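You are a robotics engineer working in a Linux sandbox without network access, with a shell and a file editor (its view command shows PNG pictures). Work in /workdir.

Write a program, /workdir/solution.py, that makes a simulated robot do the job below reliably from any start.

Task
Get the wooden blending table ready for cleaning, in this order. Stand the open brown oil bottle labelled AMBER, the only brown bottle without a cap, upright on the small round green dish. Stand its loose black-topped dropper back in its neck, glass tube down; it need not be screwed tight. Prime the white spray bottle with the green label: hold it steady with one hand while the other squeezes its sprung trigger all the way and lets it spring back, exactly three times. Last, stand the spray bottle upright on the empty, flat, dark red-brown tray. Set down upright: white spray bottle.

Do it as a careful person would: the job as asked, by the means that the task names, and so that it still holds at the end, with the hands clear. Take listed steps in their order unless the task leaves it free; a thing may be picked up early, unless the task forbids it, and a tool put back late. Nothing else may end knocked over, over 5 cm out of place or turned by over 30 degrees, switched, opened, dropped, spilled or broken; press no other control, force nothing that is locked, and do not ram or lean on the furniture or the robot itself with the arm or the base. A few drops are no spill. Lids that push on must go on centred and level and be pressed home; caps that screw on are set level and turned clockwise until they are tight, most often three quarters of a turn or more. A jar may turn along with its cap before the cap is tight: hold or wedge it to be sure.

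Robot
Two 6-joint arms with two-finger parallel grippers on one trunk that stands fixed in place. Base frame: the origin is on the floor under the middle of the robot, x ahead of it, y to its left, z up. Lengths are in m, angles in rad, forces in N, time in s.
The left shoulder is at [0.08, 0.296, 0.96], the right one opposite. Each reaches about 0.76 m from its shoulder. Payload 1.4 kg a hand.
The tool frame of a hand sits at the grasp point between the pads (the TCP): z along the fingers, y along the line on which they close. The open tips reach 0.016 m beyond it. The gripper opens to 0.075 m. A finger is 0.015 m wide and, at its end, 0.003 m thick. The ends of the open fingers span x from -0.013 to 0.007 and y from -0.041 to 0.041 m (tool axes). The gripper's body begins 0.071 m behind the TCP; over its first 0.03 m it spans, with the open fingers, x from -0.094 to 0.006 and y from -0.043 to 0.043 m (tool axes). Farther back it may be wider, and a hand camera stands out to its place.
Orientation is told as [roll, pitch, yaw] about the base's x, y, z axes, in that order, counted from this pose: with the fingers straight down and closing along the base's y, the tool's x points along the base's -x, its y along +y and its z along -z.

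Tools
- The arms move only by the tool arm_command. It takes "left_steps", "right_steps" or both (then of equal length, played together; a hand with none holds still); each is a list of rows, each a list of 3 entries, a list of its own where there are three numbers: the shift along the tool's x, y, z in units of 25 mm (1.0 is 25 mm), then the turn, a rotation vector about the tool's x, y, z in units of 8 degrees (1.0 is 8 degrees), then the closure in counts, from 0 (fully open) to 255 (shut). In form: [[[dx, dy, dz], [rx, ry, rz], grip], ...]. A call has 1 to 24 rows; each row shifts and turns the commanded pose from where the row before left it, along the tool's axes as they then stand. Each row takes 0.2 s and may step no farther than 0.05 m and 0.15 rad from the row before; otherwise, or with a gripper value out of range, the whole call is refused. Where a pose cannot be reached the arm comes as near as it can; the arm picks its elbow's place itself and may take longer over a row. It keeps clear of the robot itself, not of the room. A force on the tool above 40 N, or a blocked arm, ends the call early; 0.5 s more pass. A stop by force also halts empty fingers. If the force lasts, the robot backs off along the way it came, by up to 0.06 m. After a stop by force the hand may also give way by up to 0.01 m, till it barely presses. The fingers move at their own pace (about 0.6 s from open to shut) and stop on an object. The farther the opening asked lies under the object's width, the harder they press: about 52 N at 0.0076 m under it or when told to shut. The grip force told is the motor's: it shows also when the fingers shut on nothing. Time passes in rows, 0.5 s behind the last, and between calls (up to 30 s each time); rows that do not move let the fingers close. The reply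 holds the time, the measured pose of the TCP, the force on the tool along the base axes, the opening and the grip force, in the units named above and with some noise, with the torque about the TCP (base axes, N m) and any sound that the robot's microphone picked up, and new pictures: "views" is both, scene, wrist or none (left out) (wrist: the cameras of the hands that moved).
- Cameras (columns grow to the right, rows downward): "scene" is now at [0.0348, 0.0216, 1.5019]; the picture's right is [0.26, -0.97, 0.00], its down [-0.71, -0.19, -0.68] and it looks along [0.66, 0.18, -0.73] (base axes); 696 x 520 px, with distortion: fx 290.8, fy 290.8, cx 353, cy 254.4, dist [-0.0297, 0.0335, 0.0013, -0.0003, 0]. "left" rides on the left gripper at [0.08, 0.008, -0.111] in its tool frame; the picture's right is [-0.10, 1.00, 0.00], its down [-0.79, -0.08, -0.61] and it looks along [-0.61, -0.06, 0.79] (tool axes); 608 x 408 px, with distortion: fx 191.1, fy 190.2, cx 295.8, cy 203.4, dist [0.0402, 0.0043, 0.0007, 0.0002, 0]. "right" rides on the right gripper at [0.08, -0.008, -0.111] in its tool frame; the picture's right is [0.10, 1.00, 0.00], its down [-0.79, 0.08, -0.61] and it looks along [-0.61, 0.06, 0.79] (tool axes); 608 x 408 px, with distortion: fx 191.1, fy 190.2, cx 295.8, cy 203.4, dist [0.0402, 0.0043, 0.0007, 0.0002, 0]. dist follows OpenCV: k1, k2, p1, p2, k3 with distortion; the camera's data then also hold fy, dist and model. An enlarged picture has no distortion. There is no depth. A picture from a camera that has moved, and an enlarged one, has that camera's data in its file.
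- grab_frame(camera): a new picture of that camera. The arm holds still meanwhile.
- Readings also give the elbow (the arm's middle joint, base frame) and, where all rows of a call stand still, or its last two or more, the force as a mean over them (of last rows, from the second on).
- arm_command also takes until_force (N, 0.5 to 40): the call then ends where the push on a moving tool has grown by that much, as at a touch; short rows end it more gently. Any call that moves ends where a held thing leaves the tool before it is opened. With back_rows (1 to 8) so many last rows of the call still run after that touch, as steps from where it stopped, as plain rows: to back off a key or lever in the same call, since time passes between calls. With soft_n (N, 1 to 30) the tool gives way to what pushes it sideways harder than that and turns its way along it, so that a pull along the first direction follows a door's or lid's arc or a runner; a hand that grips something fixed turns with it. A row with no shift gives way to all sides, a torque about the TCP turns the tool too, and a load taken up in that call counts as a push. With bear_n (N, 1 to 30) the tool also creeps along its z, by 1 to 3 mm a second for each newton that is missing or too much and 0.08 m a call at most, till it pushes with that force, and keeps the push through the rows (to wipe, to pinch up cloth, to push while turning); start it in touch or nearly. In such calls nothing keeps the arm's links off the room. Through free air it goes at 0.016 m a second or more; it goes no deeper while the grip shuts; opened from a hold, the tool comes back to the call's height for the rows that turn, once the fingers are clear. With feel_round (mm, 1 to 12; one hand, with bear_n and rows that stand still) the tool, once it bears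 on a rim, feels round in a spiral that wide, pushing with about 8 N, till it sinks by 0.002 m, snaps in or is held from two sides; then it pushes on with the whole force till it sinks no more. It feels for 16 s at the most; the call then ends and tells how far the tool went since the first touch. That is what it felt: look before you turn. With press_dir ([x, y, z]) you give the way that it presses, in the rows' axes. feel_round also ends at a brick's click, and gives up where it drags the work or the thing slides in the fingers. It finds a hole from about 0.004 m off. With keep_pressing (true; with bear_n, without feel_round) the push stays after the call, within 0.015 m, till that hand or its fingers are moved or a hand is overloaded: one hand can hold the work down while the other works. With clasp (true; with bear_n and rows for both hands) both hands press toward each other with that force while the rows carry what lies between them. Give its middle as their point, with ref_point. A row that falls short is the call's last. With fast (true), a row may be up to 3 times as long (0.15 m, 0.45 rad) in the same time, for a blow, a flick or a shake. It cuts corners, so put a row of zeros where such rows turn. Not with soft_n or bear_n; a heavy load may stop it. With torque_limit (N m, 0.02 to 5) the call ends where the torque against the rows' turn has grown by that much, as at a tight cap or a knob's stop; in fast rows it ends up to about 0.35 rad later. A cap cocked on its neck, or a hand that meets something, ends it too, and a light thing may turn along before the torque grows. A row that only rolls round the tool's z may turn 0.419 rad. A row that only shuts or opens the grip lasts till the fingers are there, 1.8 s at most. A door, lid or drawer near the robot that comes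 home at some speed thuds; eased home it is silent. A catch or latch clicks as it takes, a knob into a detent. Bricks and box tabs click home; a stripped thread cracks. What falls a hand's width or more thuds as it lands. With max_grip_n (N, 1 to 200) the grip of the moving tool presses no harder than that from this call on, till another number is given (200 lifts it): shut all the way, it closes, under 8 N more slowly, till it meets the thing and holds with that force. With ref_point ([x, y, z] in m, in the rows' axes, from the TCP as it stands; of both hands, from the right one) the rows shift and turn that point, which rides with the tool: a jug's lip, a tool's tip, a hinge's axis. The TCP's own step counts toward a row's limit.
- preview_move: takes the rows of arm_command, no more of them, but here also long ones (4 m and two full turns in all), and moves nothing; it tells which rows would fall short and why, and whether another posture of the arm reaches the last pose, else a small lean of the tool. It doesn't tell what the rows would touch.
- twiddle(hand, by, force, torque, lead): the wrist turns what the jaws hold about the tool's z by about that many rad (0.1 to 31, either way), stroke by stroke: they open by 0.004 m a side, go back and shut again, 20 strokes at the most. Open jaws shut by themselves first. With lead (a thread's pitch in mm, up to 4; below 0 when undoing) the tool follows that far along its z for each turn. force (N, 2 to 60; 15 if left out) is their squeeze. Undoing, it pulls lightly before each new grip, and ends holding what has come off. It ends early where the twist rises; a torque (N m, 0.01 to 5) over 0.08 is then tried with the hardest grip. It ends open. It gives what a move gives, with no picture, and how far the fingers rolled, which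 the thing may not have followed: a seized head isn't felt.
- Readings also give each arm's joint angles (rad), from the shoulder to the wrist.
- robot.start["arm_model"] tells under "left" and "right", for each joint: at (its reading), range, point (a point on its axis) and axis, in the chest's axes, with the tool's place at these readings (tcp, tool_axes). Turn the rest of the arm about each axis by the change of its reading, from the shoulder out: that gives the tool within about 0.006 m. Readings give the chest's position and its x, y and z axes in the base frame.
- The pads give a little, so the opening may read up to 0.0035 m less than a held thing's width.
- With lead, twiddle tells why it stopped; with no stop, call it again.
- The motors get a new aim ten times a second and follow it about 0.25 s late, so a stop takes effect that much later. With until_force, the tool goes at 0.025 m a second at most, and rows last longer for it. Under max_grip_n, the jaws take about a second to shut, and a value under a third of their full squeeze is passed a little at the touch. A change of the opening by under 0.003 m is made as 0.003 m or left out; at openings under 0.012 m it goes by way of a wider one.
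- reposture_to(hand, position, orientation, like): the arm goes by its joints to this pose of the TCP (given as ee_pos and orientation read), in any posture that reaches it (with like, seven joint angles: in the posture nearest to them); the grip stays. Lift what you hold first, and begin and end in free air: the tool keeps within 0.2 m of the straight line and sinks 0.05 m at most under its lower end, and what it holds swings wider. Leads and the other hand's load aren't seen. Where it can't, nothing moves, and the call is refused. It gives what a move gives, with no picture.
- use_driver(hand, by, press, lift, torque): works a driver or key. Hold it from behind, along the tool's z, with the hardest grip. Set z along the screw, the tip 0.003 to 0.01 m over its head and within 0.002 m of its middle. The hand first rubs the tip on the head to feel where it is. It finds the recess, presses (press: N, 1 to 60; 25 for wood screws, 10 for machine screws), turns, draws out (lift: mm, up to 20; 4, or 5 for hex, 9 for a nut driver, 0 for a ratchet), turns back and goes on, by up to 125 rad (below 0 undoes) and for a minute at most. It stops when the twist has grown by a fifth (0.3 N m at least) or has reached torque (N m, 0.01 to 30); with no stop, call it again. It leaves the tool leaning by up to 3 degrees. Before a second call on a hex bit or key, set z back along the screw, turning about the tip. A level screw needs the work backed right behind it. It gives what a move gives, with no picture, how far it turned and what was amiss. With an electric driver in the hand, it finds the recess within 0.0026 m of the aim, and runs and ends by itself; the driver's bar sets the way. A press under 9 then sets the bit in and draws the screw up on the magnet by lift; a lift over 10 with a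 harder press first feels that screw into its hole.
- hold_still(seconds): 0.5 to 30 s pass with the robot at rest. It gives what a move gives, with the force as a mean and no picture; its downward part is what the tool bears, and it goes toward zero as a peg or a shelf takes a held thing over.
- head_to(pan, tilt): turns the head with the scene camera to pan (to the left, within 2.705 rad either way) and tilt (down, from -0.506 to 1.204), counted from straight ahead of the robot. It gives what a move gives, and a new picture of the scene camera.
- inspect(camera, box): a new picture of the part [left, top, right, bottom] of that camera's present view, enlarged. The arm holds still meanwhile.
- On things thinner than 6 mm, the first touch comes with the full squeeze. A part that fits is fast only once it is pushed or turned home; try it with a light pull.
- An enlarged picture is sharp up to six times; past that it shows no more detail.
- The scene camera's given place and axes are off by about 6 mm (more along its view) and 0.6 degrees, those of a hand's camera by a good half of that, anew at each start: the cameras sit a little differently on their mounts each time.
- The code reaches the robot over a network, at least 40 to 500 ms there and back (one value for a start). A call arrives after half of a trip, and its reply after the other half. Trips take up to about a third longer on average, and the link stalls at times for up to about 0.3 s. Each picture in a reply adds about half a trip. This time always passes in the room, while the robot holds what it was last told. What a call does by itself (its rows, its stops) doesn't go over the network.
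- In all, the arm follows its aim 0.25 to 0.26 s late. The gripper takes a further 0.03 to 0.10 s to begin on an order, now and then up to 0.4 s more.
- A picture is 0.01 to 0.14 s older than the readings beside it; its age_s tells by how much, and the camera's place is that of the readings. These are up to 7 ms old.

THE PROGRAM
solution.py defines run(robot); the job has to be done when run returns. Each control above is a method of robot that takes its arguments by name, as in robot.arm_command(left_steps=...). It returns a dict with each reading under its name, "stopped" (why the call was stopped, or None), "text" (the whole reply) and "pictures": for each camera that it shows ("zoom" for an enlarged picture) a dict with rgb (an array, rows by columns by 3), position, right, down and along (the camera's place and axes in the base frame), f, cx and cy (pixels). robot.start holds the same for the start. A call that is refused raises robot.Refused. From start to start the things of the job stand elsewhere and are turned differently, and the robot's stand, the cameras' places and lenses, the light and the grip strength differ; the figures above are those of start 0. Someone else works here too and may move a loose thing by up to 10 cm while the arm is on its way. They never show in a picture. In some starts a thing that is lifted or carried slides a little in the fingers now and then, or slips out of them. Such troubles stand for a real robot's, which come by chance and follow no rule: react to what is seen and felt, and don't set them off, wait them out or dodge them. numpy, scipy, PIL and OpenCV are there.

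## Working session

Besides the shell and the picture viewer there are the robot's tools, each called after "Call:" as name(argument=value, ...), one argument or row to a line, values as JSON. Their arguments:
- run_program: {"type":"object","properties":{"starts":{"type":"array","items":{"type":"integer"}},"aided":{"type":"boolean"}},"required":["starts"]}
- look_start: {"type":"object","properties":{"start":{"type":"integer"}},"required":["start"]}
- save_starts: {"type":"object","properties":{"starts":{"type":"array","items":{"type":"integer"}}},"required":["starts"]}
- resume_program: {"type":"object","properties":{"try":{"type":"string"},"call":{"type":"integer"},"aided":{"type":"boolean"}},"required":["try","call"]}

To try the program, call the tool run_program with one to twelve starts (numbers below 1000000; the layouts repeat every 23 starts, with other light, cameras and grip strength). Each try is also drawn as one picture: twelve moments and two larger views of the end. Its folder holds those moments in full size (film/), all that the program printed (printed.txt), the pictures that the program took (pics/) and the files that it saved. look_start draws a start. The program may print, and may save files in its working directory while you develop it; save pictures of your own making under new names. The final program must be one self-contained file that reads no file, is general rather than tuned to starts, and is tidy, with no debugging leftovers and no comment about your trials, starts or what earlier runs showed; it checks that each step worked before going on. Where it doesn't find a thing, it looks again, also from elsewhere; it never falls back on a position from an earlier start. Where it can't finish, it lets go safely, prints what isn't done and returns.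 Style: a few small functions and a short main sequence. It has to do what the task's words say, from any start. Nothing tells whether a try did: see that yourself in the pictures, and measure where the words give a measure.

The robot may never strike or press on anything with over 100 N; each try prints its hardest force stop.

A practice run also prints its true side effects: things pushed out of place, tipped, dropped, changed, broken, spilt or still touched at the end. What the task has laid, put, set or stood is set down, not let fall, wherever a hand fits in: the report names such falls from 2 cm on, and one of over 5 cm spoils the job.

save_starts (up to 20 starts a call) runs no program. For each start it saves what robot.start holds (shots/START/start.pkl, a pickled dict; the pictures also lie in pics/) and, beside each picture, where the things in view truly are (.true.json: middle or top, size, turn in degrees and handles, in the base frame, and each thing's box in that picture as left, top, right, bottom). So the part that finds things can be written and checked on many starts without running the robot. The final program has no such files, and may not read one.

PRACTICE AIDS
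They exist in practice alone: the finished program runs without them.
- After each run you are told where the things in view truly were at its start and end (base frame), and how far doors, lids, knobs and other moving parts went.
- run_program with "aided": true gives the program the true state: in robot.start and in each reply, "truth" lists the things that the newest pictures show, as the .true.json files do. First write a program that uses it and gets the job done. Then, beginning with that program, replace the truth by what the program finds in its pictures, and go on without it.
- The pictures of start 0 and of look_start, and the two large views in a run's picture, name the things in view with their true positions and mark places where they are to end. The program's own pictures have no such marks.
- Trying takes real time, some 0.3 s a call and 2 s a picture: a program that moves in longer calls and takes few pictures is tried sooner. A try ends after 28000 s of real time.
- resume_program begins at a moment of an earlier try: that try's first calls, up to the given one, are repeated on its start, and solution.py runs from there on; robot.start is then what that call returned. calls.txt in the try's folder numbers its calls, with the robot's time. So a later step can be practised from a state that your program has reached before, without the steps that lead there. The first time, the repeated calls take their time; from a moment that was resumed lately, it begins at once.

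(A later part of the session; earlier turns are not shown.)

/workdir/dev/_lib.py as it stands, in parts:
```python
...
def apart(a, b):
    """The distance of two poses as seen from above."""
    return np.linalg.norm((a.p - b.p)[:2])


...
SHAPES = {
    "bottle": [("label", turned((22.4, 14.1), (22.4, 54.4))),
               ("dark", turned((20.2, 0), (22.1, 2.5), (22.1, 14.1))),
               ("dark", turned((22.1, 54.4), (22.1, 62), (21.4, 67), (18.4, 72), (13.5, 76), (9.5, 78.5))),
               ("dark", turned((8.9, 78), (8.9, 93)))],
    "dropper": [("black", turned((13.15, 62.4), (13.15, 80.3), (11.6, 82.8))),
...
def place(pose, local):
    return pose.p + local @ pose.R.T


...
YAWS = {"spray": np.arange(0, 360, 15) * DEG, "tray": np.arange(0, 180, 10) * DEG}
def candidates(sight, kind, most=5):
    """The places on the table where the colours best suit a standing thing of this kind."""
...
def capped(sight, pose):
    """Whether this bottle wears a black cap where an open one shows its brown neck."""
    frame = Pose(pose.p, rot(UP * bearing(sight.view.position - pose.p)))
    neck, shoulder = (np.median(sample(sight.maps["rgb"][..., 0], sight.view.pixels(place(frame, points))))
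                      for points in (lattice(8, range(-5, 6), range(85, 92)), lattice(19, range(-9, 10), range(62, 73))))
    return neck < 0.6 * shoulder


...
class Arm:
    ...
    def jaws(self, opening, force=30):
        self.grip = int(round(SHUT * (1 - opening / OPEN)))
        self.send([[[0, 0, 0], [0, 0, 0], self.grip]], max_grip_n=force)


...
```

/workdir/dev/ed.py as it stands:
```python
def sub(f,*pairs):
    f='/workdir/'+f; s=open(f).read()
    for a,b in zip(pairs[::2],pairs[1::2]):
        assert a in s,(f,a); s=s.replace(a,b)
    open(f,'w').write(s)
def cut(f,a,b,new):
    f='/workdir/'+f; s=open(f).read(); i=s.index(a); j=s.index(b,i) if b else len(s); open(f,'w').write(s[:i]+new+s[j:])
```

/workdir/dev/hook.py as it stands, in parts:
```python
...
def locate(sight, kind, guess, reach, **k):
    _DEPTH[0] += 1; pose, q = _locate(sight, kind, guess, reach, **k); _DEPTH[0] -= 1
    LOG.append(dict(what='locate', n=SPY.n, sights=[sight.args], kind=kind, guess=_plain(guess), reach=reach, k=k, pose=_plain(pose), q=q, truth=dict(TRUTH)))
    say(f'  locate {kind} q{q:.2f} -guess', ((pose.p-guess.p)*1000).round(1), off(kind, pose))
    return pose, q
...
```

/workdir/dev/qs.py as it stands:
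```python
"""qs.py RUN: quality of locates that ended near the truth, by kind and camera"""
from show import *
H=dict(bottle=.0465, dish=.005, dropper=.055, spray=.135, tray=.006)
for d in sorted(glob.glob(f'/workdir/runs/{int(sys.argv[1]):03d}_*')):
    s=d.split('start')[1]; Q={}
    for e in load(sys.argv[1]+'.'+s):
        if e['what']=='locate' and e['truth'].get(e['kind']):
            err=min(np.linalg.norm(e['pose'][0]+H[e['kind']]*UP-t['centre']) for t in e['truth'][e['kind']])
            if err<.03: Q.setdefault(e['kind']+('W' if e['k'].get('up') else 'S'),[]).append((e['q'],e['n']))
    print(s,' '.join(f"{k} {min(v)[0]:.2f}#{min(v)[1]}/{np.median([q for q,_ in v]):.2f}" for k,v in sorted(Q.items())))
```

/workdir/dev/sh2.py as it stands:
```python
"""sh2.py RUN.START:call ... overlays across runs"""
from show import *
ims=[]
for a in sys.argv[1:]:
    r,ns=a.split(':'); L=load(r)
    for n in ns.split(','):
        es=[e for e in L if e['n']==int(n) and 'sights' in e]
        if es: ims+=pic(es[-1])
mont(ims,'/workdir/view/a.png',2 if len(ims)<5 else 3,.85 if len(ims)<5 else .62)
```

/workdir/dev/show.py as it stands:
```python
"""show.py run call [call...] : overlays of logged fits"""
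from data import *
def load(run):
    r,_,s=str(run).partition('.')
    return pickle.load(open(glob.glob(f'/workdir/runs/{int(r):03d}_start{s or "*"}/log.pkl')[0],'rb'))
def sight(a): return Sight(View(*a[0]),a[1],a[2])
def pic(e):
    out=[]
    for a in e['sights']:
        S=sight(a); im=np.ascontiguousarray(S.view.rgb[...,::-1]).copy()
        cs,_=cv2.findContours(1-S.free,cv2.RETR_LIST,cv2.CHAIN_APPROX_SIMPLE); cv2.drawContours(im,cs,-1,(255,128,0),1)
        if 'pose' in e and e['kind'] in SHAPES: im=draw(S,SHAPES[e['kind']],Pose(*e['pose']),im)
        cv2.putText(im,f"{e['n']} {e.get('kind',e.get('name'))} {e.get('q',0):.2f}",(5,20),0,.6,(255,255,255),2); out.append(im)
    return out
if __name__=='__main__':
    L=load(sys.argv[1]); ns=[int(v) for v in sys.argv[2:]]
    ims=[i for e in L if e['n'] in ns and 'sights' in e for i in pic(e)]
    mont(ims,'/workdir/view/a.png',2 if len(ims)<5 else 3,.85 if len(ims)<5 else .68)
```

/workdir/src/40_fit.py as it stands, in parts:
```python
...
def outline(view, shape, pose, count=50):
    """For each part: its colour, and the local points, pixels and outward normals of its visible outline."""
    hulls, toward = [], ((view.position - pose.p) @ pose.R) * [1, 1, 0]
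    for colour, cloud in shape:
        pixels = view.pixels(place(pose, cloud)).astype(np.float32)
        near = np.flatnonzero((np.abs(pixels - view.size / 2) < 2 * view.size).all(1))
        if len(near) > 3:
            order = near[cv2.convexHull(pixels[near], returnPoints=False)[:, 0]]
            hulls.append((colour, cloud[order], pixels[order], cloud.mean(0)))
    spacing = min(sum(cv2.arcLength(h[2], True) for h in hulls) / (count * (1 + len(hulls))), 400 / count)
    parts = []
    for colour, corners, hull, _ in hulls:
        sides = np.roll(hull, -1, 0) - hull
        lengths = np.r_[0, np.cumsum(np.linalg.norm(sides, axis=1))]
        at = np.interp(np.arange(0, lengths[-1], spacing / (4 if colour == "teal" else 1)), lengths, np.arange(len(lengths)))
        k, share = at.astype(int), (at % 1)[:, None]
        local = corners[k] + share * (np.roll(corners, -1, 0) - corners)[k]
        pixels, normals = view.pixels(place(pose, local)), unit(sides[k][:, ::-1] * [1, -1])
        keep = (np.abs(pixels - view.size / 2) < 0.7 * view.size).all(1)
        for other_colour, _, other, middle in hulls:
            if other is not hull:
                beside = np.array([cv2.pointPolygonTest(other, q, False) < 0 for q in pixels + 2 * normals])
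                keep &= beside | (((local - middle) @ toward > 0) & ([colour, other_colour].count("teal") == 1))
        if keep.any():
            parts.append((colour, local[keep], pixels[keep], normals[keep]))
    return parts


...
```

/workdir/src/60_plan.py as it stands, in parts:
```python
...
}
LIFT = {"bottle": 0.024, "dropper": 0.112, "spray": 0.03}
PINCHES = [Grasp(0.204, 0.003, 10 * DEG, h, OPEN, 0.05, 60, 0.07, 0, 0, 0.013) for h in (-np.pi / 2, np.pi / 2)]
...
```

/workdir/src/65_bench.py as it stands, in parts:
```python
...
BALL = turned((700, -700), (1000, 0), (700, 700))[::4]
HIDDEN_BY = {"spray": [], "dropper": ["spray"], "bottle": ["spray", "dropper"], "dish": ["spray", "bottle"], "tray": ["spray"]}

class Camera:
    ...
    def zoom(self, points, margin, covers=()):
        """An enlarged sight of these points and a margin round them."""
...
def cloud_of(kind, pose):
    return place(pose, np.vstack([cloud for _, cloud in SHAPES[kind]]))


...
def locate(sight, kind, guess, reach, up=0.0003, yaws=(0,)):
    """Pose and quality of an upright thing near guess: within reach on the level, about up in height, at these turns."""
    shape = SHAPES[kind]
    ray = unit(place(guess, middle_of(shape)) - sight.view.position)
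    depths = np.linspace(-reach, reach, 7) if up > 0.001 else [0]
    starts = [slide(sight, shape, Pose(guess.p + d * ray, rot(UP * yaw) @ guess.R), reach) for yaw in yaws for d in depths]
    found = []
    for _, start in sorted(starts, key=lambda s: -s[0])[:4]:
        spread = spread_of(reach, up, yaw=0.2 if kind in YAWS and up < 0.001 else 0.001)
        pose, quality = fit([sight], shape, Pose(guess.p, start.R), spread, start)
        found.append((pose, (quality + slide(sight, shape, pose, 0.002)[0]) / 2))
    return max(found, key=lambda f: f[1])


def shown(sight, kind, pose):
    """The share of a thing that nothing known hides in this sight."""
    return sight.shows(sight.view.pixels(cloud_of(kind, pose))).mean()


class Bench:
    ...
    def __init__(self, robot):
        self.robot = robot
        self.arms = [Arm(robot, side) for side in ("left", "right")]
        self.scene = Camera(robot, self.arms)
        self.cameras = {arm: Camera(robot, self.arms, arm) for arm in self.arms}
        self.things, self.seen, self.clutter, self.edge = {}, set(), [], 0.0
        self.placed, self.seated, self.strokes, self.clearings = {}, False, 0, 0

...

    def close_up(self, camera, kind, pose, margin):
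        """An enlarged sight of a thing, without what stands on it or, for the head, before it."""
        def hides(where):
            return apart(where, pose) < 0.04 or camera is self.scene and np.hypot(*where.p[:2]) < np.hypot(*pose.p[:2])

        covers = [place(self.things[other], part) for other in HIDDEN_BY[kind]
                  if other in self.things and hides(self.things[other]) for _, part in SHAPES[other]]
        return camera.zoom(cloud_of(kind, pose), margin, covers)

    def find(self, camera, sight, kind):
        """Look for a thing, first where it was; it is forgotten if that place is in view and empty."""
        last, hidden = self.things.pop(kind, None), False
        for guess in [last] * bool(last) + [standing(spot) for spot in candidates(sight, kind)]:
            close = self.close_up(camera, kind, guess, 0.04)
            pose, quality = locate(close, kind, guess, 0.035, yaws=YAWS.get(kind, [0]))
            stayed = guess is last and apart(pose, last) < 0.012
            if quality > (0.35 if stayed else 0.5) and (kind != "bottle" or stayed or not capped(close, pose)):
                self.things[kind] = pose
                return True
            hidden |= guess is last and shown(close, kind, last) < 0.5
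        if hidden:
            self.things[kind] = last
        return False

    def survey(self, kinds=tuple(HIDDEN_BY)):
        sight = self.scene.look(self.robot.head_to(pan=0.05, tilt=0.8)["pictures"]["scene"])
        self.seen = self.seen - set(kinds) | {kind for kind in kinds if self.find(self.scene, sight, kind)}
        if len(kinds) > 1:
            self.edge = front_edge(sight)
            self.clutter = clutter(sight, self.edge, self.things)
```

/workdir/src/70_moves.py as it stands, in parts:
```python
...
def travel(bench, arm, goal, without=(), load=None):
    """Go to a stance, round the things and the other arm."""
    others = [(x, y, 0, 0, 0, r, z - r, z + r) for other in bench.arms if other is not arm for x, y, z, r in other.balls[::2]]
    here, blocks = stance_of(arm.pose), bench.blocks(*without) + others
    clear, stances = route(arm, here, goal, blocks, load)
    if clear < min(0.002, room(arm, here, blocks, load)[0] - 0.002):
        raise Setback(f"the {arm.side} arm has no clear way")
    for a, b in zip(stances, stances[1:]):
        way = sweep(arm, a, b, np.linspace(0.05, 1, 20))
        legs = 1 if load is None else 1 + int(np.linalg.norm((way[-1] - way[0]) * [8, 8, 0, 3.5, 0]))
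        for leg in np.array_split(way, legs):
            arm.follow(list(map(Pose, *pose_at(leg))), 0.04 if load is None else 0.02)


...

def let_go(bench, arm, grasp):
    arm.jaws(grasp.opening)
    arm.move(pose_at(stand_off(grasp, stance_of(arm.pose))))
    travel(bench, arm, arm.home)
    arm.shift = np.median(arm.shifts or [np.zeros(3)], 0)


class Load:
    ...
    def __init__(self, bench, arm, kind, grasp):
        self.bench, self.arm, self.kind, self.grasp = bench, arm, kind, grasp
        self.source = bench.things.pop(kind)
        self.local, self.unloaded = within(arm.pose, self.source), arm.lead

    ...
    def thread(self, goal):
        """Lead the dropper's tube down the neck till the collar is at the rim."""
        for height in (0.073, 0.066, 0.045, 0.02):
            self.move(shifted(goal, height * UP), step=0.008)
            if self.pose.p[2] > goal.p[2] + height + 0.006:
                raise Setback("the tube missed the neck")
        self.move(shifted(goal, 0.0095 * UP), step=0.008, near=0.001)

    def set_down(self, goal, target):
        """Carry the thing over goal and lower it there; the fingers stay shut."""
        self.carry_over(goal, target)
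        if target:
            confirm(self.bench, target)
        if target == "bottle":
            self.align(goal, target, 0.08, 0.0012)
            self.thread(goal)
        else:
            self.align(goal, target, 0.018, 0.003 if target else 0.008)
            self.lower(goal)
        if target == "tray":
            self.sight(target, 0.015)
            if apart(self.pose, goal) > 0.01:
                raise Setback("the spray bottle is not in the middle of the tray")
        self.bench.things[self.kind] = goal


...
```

```bash
cd /workdir
python - <<'E'
import sys; sys.path.insert(0,'dev')
from ed import *
sub('src/40_fit.py','at = np.interp(np.arange(0, lengths[-1], spacing / (4 if colour == "teal" else 1)), lengths, np.arange(len(lengths)))',
 'marks = np.arange(0, lengths[-1] - 0.1, spacing / (4 if colour == "teal" else 1))\n        at = np.interp(marks, lengths, np.arange(len(lengths)))')
cut('src/65_bench.py','    def close_up(self','    def survey(self','''    def close_up(self, camera, kind, pose, margin):
        """An enlarged sight of a thing, without what is carried, stands on it or, for the head, before it."""
        def hides(where):
            return apart(where, pose) < 0.04 or camera is self.scene and np.hypot(*where.p[:2]) < np.hypot(*pose.p[:2])

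        before = [(other, where) for other, where in self.things.items() if other in HIDDEN_BY[kind] and hides(where)]
        before += [(self.load.kind, self.load.pose)] if self.load else []
        return camera.zoom(cloud_of(kind, pose), margin, [place(where, part) for other, where in before for _, part in SHAPES[other]])

    def find(self, camera, sight, kind):
        """Look for a thing, first where it was; it is forgotten if that place is in view and empty."""
        last, hidden = self.things.pop(kind, None), False
        if last:
            close = self.close_up(camera, kind, last, 0.03)
            pose, quality = locate(close, kind, last, 0.02)
            hidden = shown(close, kind, last) < 0.5
            if quality > (0.35 if apart(pose, last) < 0.012 else 0.6) and (kind != "spray" or quality > 0.55):
                self.things[kind] = pose
                return True
        for guess in map(standing, candidates(sight, kind) + ([last.p] if last else [])):
            close = self.close_up(camera, kind, guess, 0.04)
            pose, quality = locate(close, kind, guess, 0.035, yaws=YAWS.get(kind, [0]))
            if quality > FOUND[kind] and not (kind == "bottle" and capped(close, pose)):
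                self.things[kind] = pose
                return True
        if hidden:
            self.things[kind] = last
        return False

''')
sub('src/65_bench.py','self.things, self.seen, self.clutter, self.edge = {}, set(), [], 0.0','self.things, self.seen, self.clutter, self.edge, self.load = {}, set(), [], 0.0, None',
 'HIDDEN_BY = {','FOUND = {"spray": 0.5, "dropper": 0.5, "bottle": 0.42, "dish": 0.6, "tray": 0.55}  # the least quality of a fit\nHIDDEN_BY = {',
 '''    return max(found, key=lambda f: f[1])
''','''    return max(found, key=lambda f: f[1] + 0.3 * shown(sight, kind, f[0]))
''')
sub('src/70_moves.py','''        self.source = bench.things.pop(kind)
''','''        self.source, bench.load = bench.things.pop(kind), self
''','''        self.bench.things[self.kind] = goal
''','''        self.bench.things[self.kind], self.bench.load = goal, None
''','''def let_go(bench, arm, grasp):
    arm.jaws(grasp.opening)
''','''def let_go(bench, arm, grasp):
    arm.jaws(grasp.opening)
    bench.load = None
''','for height in (0.073, 0.066, 0.045, 0.02):','for height in (0.073, 0.066, 0.06, 0.052, 0.035, 0.02):','goal.p[2] + height + 0.006','goal.p[2] + height + 0.007',
'[8, 8, 0, 3.5, 0]','[12, 12, 0, 3.5, 0]')
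sub('src/60_plan.py','"spray": 0.03}','"spray": 0.04}')
E
dev/build.sh dev/hook.py
```

```text
1433 solution.py
```

Call:
run_program(
  starts=[4,5,6,7,8,9],
  aided=true,
)

```text
start 4: the program ran to its end; ended at 616 s after 406 calls; force stops 0; side effects: spray tipped; picture: runs/021_start4/film.png
truly, at the start (base frame, m): dropper bottle middle [0.683, 0.208, 0.977], turned -175.0 degrees; card dish middle [0.451, 0.244, 0.935], turned 49.0 degrees; dropper cap middle [0.57, 0.45, 0.985], turned -90.0 degrees; trigger bottle of glass cleaner middle [0.583, 0.142, 1.065], turned 7.0 degrees; spray bottle trigger middle [0.546, 0.137, 1.155], turned to -0.0 degrees (shut 0.0, open 20.0); card tray middle [0.521, -0.023, 0.936], turned -65.0 degrees; dropper bottle middle [0.712, 0.407, 0.977], turned -43.0 degrees
truly, at the end (base frame, m): dropper bottle middle [0.455, 0.243, 0.981], turned -171.0 degrees; card dish middle [0.451, 0.244, 0.935], turned 49.0 degrees; dropper cap middle [0.455, 0.243, 1.01], turned -124.0 degrees; trigger bottle of glass cleaner middle [0.495, -0.207, 0.957], turned -112.0 degrees; spray bottle trigger middle [0.592, -0.207, 0.955], turned to -0.0 degrees (shut 0.0, open 20.0); card tray middle [0.521, -0.023, 0.936], turned -65.0 degrees
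truly, parts that move: spray bottle trigger turns from 0 (shut) to 20 (open) degrees: -0 at the start, -0 to -0 on the way, -0 at the end
the fingers did not get the trigger
the fingers did not get the trigger
the fingers did not get the trigger
the spray is not to be seen
the spray is not to be seen
the spray is not to be seen
Not done: prime the spray bottle; stand the spray bottle on the tray

start 5: the program ran to its end; ended at 318 s after 296 calls; force stops 0; side effects: none; picture: runs/021_start5/film.png
truly, at the start (base frame, m): dropper bottle middle [0.686, 0.277, 0.977], turned -20.0 degrees; card dish middle [0.566, 0.356, 0.935], turned 63.0 degrees; dropper cap middle [0.57, 0.45, 0.985], turned -90.0 degrees; trigger bottle of glass cleaner middle [0.488, 0.178, 1.065], turned 176.0 degrees; spray bottle trigger middle [0.525, 0.175, 1.155], turned to -0.0 degrees (shut 0.0, open 20.0); card tray middle [0.616, -0.089, 0.936], turned -107.0 degrees; dropper bottle middle [0.712, 0.407, 0.977], turned -43.0 degrees; dropper cap middle [0.712, 0.407, 1.004], turned -43.0 degrees; dropper bottle middle [0.718, 0.456, 0.977], turned -133.0 degrees
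truly, at the end (base frame, m): dropper bottle middle [0.567, 0.364, 0.981], turned -38.0 degrees; card dish middle [0.566, 0.356, 0.935], turned 63.0 degrees; dropper cap middle [0.567, 0.364, 1.01], turned -103.0 degrees; trigger bottle of glass cleaner middle [0.622, -0.091, 1.071], turned 81.0 degrees; spray bottle trigger middle [0.617, -0.128, 1.161], turned to -0.0 degrees (shut 0.0, open 20.0); card tray middle [0.616, -0.089, 0.936], turned -108.0 degrees
truly, parts that move: spray bottle trigger turns from 0 (shut) to 20 (open) degrees: -0 at the start, -0 to 20 on the way, -0 at the end; balance power switch turns from -10 (shut) to 10 (open) degrees: -10 at the start, -10 to -10 on the way, -10 at the end
Done.

start 6: the program ran to its end; ended at 276 s after 230 calls; force stops 0; side effects: none; picture: runs/021_start6/film.png
truly, at the start (base frame, m): dropper bottle middle [0.618, 0.122, 0.977], turned 52.0 degrees; card dish middle [0.511, 0.182, 0.935], turned 8.0 degrees; dropper cap middle [0.57, 0.3, 0.985], turned -90.0 degrees; trigger bottle of glass cleaner middle [0.464, 0.016, 1.065], turned 35.0 degrees; spray bottle trigger middle [0.434, -0.005, 1.155], turned to -0.0 degrees (shut 0.0, open 20.0); card tray middle [0.544, -0.254, 0.936], turned -139.0 degrees; dropper bottle middle [0.712, 0.257, 0.977], turned -43.0 degrees; dropper bottle middle [0.718, 0.306, 0.977], turned -133.0 degrees; dropper bottle middle [0.718, 0.359, 0.977], turned 72.0 degrees; dropper bottle middle [0.677, 0.501, 0.977], turned -126.0 degrees; dropper cap middle [0.712, 0.257, 1.004], turned -43.0 degrees; dropper cap middle [0.718, 0.306, 1.004], turned -133.0 degrees; dropper cap middle [0.718, 0.359, 1.004], turned 72.0 degrees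; blotter stand middle [0.74, -0.25, 0.95], turned -90.0 degrees; dropper cap middle [0.677, 0.501, 1.004], turned -126.0 degrees
truly, at the end (base frame, m): dropper bottle middle [0.513, 0.182, 0.981], turned 65.0 degrees; card dish middle [0.511, 0.182, 0.935], turned 8.0 degrees; dropper cap middle [0.513, 0.182, 1.01], turned -117.0 degrees; trigger bottle of glass cleaner middle [0.542, -0.256, 1.071], turned 41.0 degrees; spray bottle trigger middle [0.515, -0.28, 1.161], turned to -0.0 degrees (shut 0.0, open 20.0); card tray middle [0.544, -0.254, 0.936], turned -139.0 degrees
truly, parts that move: spray bottle trigger turns from 0 (shut) to 20 (open) degrees: -0 at the start, -0 to 20 on the way, -0 at the end; balance power switch turns from -10 (shut) to 10 (open) degrees: -10 at the start, -10 to -10 on the way, -10 at the end
Done.

start 7: the program ran to its end; ended at 326 s after 353 calls; force stops 0; side effects: none; picture: runs/021_start7/film.png
truly, at the start (base frame, m): dropper bottle middle [0.661, 0.189, 0.977], turned 40.0 degrees; card dish middle [0.518, 0.297, 0.935], turned -33.0 degrees; dropper cap middle [0.57, 0.4, 0.985], turned -90.0 degrees; trigger bottle of glass cleaner middle [0.462, 0.143, 1.065], turned -134.0 degrees; spray bottle trigger middle [0.487, 0.169, 1.155], turned to -0.0 degrees (shut 0.0, open 20.0); card tray middle [0.544, -0.174, 0.936], turned -124.0 degrees; dropper bottle middle [0.712, 0.357, 0.977], turned -43.0 degrees; dropper cap middle [0.712, 0.357, 1.004], turned -43.0 degrees; dropper bottle middle [0.718, 0.406, 0.977], turned -133.0 degrees; dropper cap middle [0.718, 0.406, 1.004], turned -133.0 degrees; dropper bottle middle [0.718, 0.459, 0.977], turned 72.0 degrees
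truly, at the end (base frame, m): dropper bottle middle [0.522, 0.3, 0.981], turned 56.0 degrees; card dish middle [0.518, 0.297, 0.935], turned -33.0 degrees; dropper cap middle [0.522, 0.3, 1.01], turned -81.0 degrees; trigger bottle of glass cleaner middle [0.547, -0.175, 1.071], turned -124.0 degrees; spray bottle trigger middle [0.568, -0.145, 1.161], turned to -0.0 degrees (shut 0.0, open 20.0); card tray middle [0.544, -0.174, 0.936], turned -124.0 degrees
truly, parts that move: spray bottle trigger turns from 0 (shut) to 20 (open) degrees: -0 at the start, -0 to 20 on the way, -0 at the end
the spray bottle is not in the middle of the tray
Done.

start 8: the program ran to its end; ended at 532 s after 488 calls; force stops 0; side effects: none; picture: runs/021_start8/film.png
truly, at the start (base frame, m): dropper bottle middle [0.694, -0.048, 0.977], turned -124.0 degrees; card dish middle [0.503, 0.049, 0.935], turned 104.0 degrees; dropper cap middle [0.57, 0.2, 0.985], turned -90.0 degrees; trigger bottle of glass cleaner middle [0.482, -0.095, 1.065], turned 168.0 degrees; card tray middle [0.497, -0.347, 0.936], turned 113.0 degrees; dropper bottle middle [0.677, 0.401, 0.977], turned -126.0 degrees; dropper cap middle [0.677, 0.401, 1.004], turned -126.0 degrees; dropper bottle middle [0.681, 0.455, 0.977], turned 167.0 degrees; dropper bottle middle [0.718, 0.259, 0.977], turned 72.0 degrees; dropper bottle middle [0.718, 0.206, 0.977], turned -133.0 degrees; dropper cap middle [0.681, 0.455, 1.004], turned 167.0 degrees; dropper cap middle [0.718, 0.259, 1.004], turned 72.0 degrees; dropper bottle middle [0.712, 0.157, 0.977], turned -43.0 degrees; dropper cap middle [0.718, 0.206, 1.004], turned -133.0 degrees
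truly, at the end (base frame, m): dropper bottle middle [0.503, 0.049, 0.981], turned -105.0 degrees; card dish middle [0.503, 0.049, 0.935], turned 104.0 degrees; dropper cap middle [0.503, 0.049, 1.01], turned -144.0 degrees; trigger bottle of glass cleaner middle [0.5, -0.346, 1.071], turned 107.0 degrees; spray bottle trigger middle [0.511, -0.381, 1.161], turned to -0.0 degrees (shut 0.0, open 20.0); card tray middle [0.497, -0.347, 0.936], turned 113.0 degrees
truly, parts that move: spray bottle trigger turns from 0 (shut) to 20 (open) degrees: -0 at the start, -0 to 20 on the way, -0 at the end
the left arm was stopped: stopped in row 2 (left hand): the held thing left the tool; the commanded pose is now the measured one
the left arm was stopped: stopped in row 6 (left hand): the arm was blocked; the commanded pose is now the measured one
the left arm was stopped: stopped in row 5 (left hand): the arm was blocked; the commanded pose is now the measured one
the left arm was stopped: stopped in row 7 (left hand): the arm was blocked; the commanded pose is now the measured one
the left arm was stopped: stopped in row 8 (left hand): the arm was blocked; the commanded pose is now the measured one
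the left arm was stopped: stopped in row 6 (left hand): the arm was blocked; the commanded pose is now the measured one
the left arm was stopped: stopped in row 6 (left hand): the arm was blocked; the commanded pose is now the measured one
Done.

start 9: the program ran to its end; ended at 287 s after 299 calls; force stops 0; side effects: none; picture: runs/021_start9/film.png
truly, at the start (base frame, m): dropper bottle middle [0.673, 0.177, 0.977], turned -136.0 degrees; card dish middle [0.418, 0.333, 0.935], turned -137.0 degrees; trigger bottle of glass cleaner middle [0.466, 0.123, 1.065], turned 32.0 degrees; spray bottle trigger middle [0.435, 0.103, 1.155], turned to -0.0 degrees (shut 0.0, open 20.0); card tray middle [0.554, -0.151, 0.936], turned -171.0 degrees; dropper cap middle [0.662, 0.357, 1.004], turned -43.0 degrees; dropper bottle middle [0.662, 0.357, 0.977], turned -43.0 degrees; dropper cap middle [0.668, 0.406, 1.004], turned -133.0 degrees; dropper bottle middle [0.668, 0.406, 0.977], turned -133.0 degrees; dropper cap middle [0.668, 0.459, 1.004], turned 72.0 degrees; dropper bottle middle [0.668, 0.459, 0.977], turned 72.0 degrees; dropper cap middle [0.627, 0.601, 1.004], turned -126.0 degrees; dropper bottle middle [0.627, 0.601, 0.977], turned -126.0 degrees
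truly, at the end (base frame, m): dropper bottle middle [0.419, 0.333, 0.981], turned -141.0 degrees; card dish middle [0.418, 0.333, 0.935], turned -137.0 degrees; dropper cap middle [0.419, 0.333, 1.01], turned -90.0 degrees; trigger bottle of glass cleaner middle [0.551, -0.153, 1.071], turned 8.0 degrees; spray bottle trigger middle [0.515, -0.157, 1.161], turned to -0.0 degrees (shut 0.0, open 20.0); card tray middle [0.554, -0.151, 0.936], turned -171.0 degrees
truly, parts that move: spray bottle trigger turns from 0 (shut) to 20 (open) degrees: -0 at the start, -0 to 20 on the way, -0 at the end; balance power switch turns from -10 (shut) to 10 (open) degrees: -10 at the start, -10 to -10 on the way, -10 at the end
Done.
```

```bash
cd /workdir && cp solution.py dev/sol_021.py; python dev/qs.py 21; sed -n '/COLLAR True/,$p' runs/021_start4/log.txt | grep -v "locate \(tray\|dish\|bottle\|dropper\)" | head -42 | cut -c1-140
```

```text
4 bottleS 0.63#228/0.68 bottleW 0.59#74/0.73 dishS 0.91#88/0.99 dishW 0.67#96/0.70 dropperS 0.62#403/0.63 dropperW 0.71#114/0.72 sprayS 0.60#45/0.68 sprayW 0.35#18/0.52 trayS 0.76#12/0.83
5 bottleS 0.71#174/0.73 bottleW 0.50#76/0.58 dishS 0.96#86/0.96 dishW 0.89#96/0.91 dropperS 0.74#224/0.83 dropperW 0.60#118/0.67 sprayS 0.45#47/0.67 sprayW 0.40#236/0.44 trayS 0.67#65/0.74
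6 bottleS 0.56#116/0.57 bottleW 0.56#108/0.78 dishS 0.81#169/0.84 dishW 0.76#38/0.82 dropperS 0.78#227/0.80 dropperW 0.63#61/0.68 sprayS 0.52#205/0.70 sprayW 0.40#126/0.44 trayS 0.83#203/0.88
7 bottleS 0.63#351/0.65 bottleW 0.58#186/0.76 dishS 0.95#90/0.96 dishW 0.80#100/0.86 dropperS 0.74#241/0.81 dropperW 0.66#124/0.71 sprayS 0.45#277/0.70 sprayW 0.39#21/0.50 trayS 0.81#321/0.92
8 bottleS 0.57#486/0.64 bottleW 0.45#231/0.56 dishS 0.99#429/0.99 dishW 0.66#258/0.68 dropperS 0.70#325/0.71 dropperW 0.62#276/0.70 sprayS 0.41#207/0.72 sprayW 0.36#186/0.57 trayS 0.71#225/0.76
9 bottleS 0.52#248/0.53 bottleW 0.53#174/0.70 dishS 0.86#92/0.90 dishW 0.86#100/0.91 dropperS 0.76#195/0.83 dropperW 0.69#122/0.70 sprayS 0.71#214/0.72 sprayW 0.45#21/0.49 trayS 0.75#276/0.85
#178 t242 COLLAR True true [ 0.  0. 29.] 0 0
#183 t253   locate spray q0.68 -guess [ 1.3  1.6 -0.1] -true [ 6.   4.  -0.4] lean 0.2/0 yaw 120/118
#187 t253 SURVEY unseen [] gone [] edge 0.39 clutter 15
#191 t265   locate spray q0.67 -guess [ 0.3  0.  -0.1] -true [ 6.2  4.  -0.5] lean 0.2/0 yaw 120/118
#193 t265   locate spray q0.53 -guess [-10.4 -11.4   6.2] -true [-4.4 -7.4  5.8] lean 0.2/0 yaw 120/118
#193 t265 HAND left shift [ 13.6  20.6 -13.1] turn [-0.   3.6 -2.5]
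#196 t270   locate spray q0.40 -guess [-0.3  0.4  0.2] -true [ 5.7  4.4 -0.2] lean 0.2/0 yaw 120/118
#200 t279 shut left 0.0563 43.9 shift [ 13.8  20.2 -13.3] turn [ 0.   3.6 -2.4]
#204 t286   locate spray q0.67 -guess [-0.9 -0.3 -0.1] -true [ 6.   3.7 -0.5] lean 0.2/0 yaw 120/119
#206 t286   locate spray q0.58 -guess [-12.4  -2.9  -2. ] -true [-5.4  1.1 -2.3] lean 0.2/0 yaw 120/119
#206 t286 HAND right shift [12.4  2.9  2. ] turn [-0.7  0.9 -0.4]
#209 t290   locate spray q0.58 -guess [-1.  -0.5  0.3] -true [ 6.   3.6 -0.1] lean 0.2/0 yaw 120/119
#216 t300 PINCH 0.0034 -0.0 [0.473, -0.174, 1.066] 2 -57.0
#216 t300 shut right 0.0034 55.5 shift [13.4  3.4  1.7] turn [-1.1  0.7 -0.6]
#216 t300 SETBACK the fingers did not get the trigger
#218 t303 PINCH 0.0745 -0.0 [0.48, -0.19, 1.07] 9 -48.0
#226 t324   locate spray q0.71 -guess [ 9.2 -5.2 -0.2] -true [11.1  1.8 -0.5] lean 0.2/0 yaw 125/124
#230 t324 SURVEY unseen [] gone [] edge 0.395 clutter 15
#234 t336   locate spray q0.70 -guess [ 0.3  0.1 -0.1] -true [11.2  1.8 -0.7] lean 0.3/0 yaw 125/124
#236 t336   locate spray q0.50 -guess [-12.   -6.1   3.8] -true [-0.9 -4.3  3.3] lean 0.2/0 yaw 125/124
#236 t336 HAND left shift [ 16.4  15.4 -13.9] turn [ 0.   3.7 -1.8]
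#240 t341   locate spray q0.51 -guess [-0.9 -1.8 -0. ] -true [10.2  0.  -0.6] lean 0.2/0 yaw 125/124
#243 t349 shut left 0.0563 43.5 shift [ 17.4  17.2 -13.9] turn [-0.2  3.8 -1.7]
#247 t356   locate spray q0.72 -guess [-0.9 -0.5 -0.1] -true [11.1  2.2 -0.7] lean 0.3/0 yaw 125/125
#249 t356   locate spray q0.59 -guess [-3.2  2.6  2. ] -true [8.9 5.4 1.5] lean 0.2/0 yaw 125/125
#249 t356 HAND right shift [16.6  0.8 -0.3] turn [-0.8  0.4 -0.2]
#252 t360   locate spray q0.56 -guess [-2.2 -1.1 -2.7] -true [ 9.9  1.7 -3.2] lean 0.2/0 yaw 125/125
#259 t370 PINCH 0.0036 -0.0 [0.477, -0.177, 1.066] 2 -52.0
#259 t370 shut right 0.0036 55.0 shift [18.8  1.9  2.4] turn [-0.9  0.7 -0.2]
#259 t370 SETBACK the fingers did not get the trigger
#261 t373 PINCH 0.075 -0.0 [0.47, -0.183, 1.065] 0 -53.0
#269 t393   locate spray q0.72 -guess [ 0.7  9.2 -0.2] -true [ 5.8  2.9 -0.7] lean 0.2/0 yaw 131/130
#273 t393 SURVEY unseen [] gone [] edge 0.39 clutter 16
#277 t406   locate spray q0.71 -guess [ 0.1  0.2 -0.1] -true [ 5.7  3.1 -0.8] lean 0.3/0 yaw 131/130
#279 t406   locate spray q0.52 -guess [-3.9 -7.6  0.5] -true [ 1.8 -4.7 -0.2] lean 0.2/0 yaw 131/130
#279 t406 HAND left shift [  9.7  17.1 -13.8] turn [-0.2  3.7 -1.3]
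#282 t410   locate spray q0.49 -guess [-0.9 -0.9  0.5] -true [ 4.9  2.  -0.3] lean 0.2/0 yaw 131/130
#286 t419 shut left 0.0563 44.8 shift [ 10.6  18.1 -14.2] turn [-0.3  3.7 -1.3]
#290 t426   locate spray q0.70 -guess [-0.7 -0.2 -0.1] -true [ 5.   2.7 -0.8] lean 0.3/0 yaw 131/131
#292 t426   locate spray q0.55 -guess [ 4.9 -0.   0.7] -true [10.7  2.9 -0. ] lean 0.2/0 yaw 131/131
#292 t426 HAND right shift [11.2  2.7  1.4] turn [-0.6  0.4  0. ]
#295 t430   locate spray q0.60 -guess [-0.3 -0.4  0.1] -true [ 5.4  2.5 -0.7] lean 0.2/0 yaw 131/131
```

```bash
cd /workdir && grep -E "PLAN|SETB|COLLAR|TEXT|SURVEY|lower|shut" runs/021_start8/log.txt | cut -c1-140
```

```text
#8 t9 SURVEY unseen [] gone [] edge 0.385 clutter 27
#8 t9 PLAN spray -> None left z0.188 p0 h-26->-60 [ 0.478 -0.095] [ 0.455 -0.21 ]
#20 t28 shut left 0.032 41.9 shift [-17.   -9.7  -1.2] turn [-1.4 -1.3 -3.5]
#32 t40 TEXT None stopped in row 2 (left hand): the held thing left the tool; the commanded pose is now the measured one
#32 t40 SETBACK the left arm was stopped: stopped in row 2 (left hand): the held thing left the tool; the commanded pose is now the measured
#55 t69 TEXT None stopped in row 6 (left hand): the arm was blocked; the commanded pose is now the measured one
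#55 t69 SETBACK the left arm was stopped: stopped in row 6 (left hand): the arm was blocked; the commanded pose is now the measured one
#73 t90 TEXT None stopped in row 5 (left hand): the arm was blocked; the commanded pose is now the measured one
#73 t90 SETBACK the left arm was stopped: stopped in row 5 (left hand): the arm was blocked; the commanded pose is now the measured one
#93 t113 TEXT None stopped in row 7 (left hand): the arm was blocked; the commanded pose is now the measured one
#93 t113 SETBACK the left arm was stopped: stopped in row 7 (left hand): the arm was blocked; the commanded pose is now the measured one
#119 t143 TEXT None stopped in row 8 (left hand): the arm was blocked; the commanded pose is now the measured one
#119 t143 SETBACK the left arm was stopped: stopped in row 8 (left hand): the arm was blocked; the commanded pose is now the measured one
#144 t172 TEXT None stopped in row 6 (left hand): the arm was blocked; the commanded pose is now the measured one
#144 t172 SETBACK the left arm was stopped: stopped in row 6 (left hand): the arm was blocked; the commanded pose is now the measured one
#168 t199 TEXT None stopped in row 6 (left hand): the arm was blocked; the commanded pose is now the measured one
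#168 t199 SETBACK the left arm was stopped: stopped in row 6 (left hand): the arm was blocked; the commanded pose is now the measured one
#177 t209 SURVEY unseen [] gone [] edge 0.385 clutter 27
#177 t209 PLAN spray -> None right z0.188 p0 h23->-0 [ 0.516 -0.148] [ 0.605 -0.24 ]
#189 t226 shut right 0.0312 41.5 shift [-3.4  8.7  7.6] turn [-0.  -1.8 -2.2]
#212 t246 lower from [ 2.5 -1.2 17.4]
#215 t253 lowered to [-0.1 -0.7 -0. ]
#225 t263 SURVEY unseen [] gone [] edge 0.385 clutter 27
#225 t263 PLAN bottle -> dish right z0.056 p25 h20->40 [ 0.689 -0.048] [0.5   0.048]
#242 t284 shut right 0.0445 17.9 shift [-7.   7.5  0.9] turn [ 0.2 -1.3 -2. ]
#259 t296 lower from [-0.3  0.2 18.8]
#262 t300 lowered to [-0.3 -1.4  0. ]
#271 t309 SURVEY unseen [] gone [] edge 0.385 clutter 27
#271 t309 PLAN dropper -> bottle left z0.076 p30 h10->-40 [0.568 0.197] [0.502 0.047]
#285 t327 shut left 0.0265 16.5 shift [-10.5 -11.6   2.5] turn [-1.  -1.6 -3.5]
#319 t353 COLLAR True true [ 0.  0. 29.] 0 0
#328 t363 SURVEY unseen [] gone [] edge 0.385 clutter 27
#328 t363 PLAN spray -> None right z0.188 p0 h13->0 [ 0.599 -0.239] [ 0.515 -0.18 ]
#339 t377 shut right 0.0328 41.3 shift [-0.6  5.1 10.4] turn [ 0.2 -1.5 -2.1]
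#367 t400 lower from [ 1.6  1.3 15.5]
#370 t407 lowered to [ 0.7 -2.6  0. ]
#380 t416 SURVEY unseen [] gone [] edge 0.385 clutter 27
#393 t434 shut left 0.0566 42.8 shift [-12.8  -3.7   1.3] turn [-1.8 -0.5 -2.6]
#405 t448 TEXT click None
#406 t448 shut right 0.0503 59.2 shift [-2.9  8.2  6. ] turn [ 0.5 -1.5 -2.6]
#409 t450 TEXT click None
#410 t450 shut right 0.0503 59.4 shift [-2.9  8.2  6. ] turn [ 0.5 -1.5 -2.6]
#413 t453 TEXT click None
#414 t453 shut right 0.0511 59.2 shift [-2.9  8.2  6. ] turn [ 0.5 -1.5 -2.6]
#430 t476 SURVEY unseen [] gone [] edge 0.385 clutter 27
#430 t476 PLAN spray -> tray right z0.188 p0 h-0->-7 [ 0.514 -0.183] [ 0.497 -0.346]
#443 t490 shut right 0.0331 41.3 shift [0.3 2.7 8.2] turn [ 0.1 -1.9 -1.3]
#473 t515 lower from [ 0.7  1.8 18.8]
#476 t521 lowered to [ 5.2  0.2 -0. ]
#488 t531 SURVEY unseen [] gone [] edge 0.385 clutter 27
```

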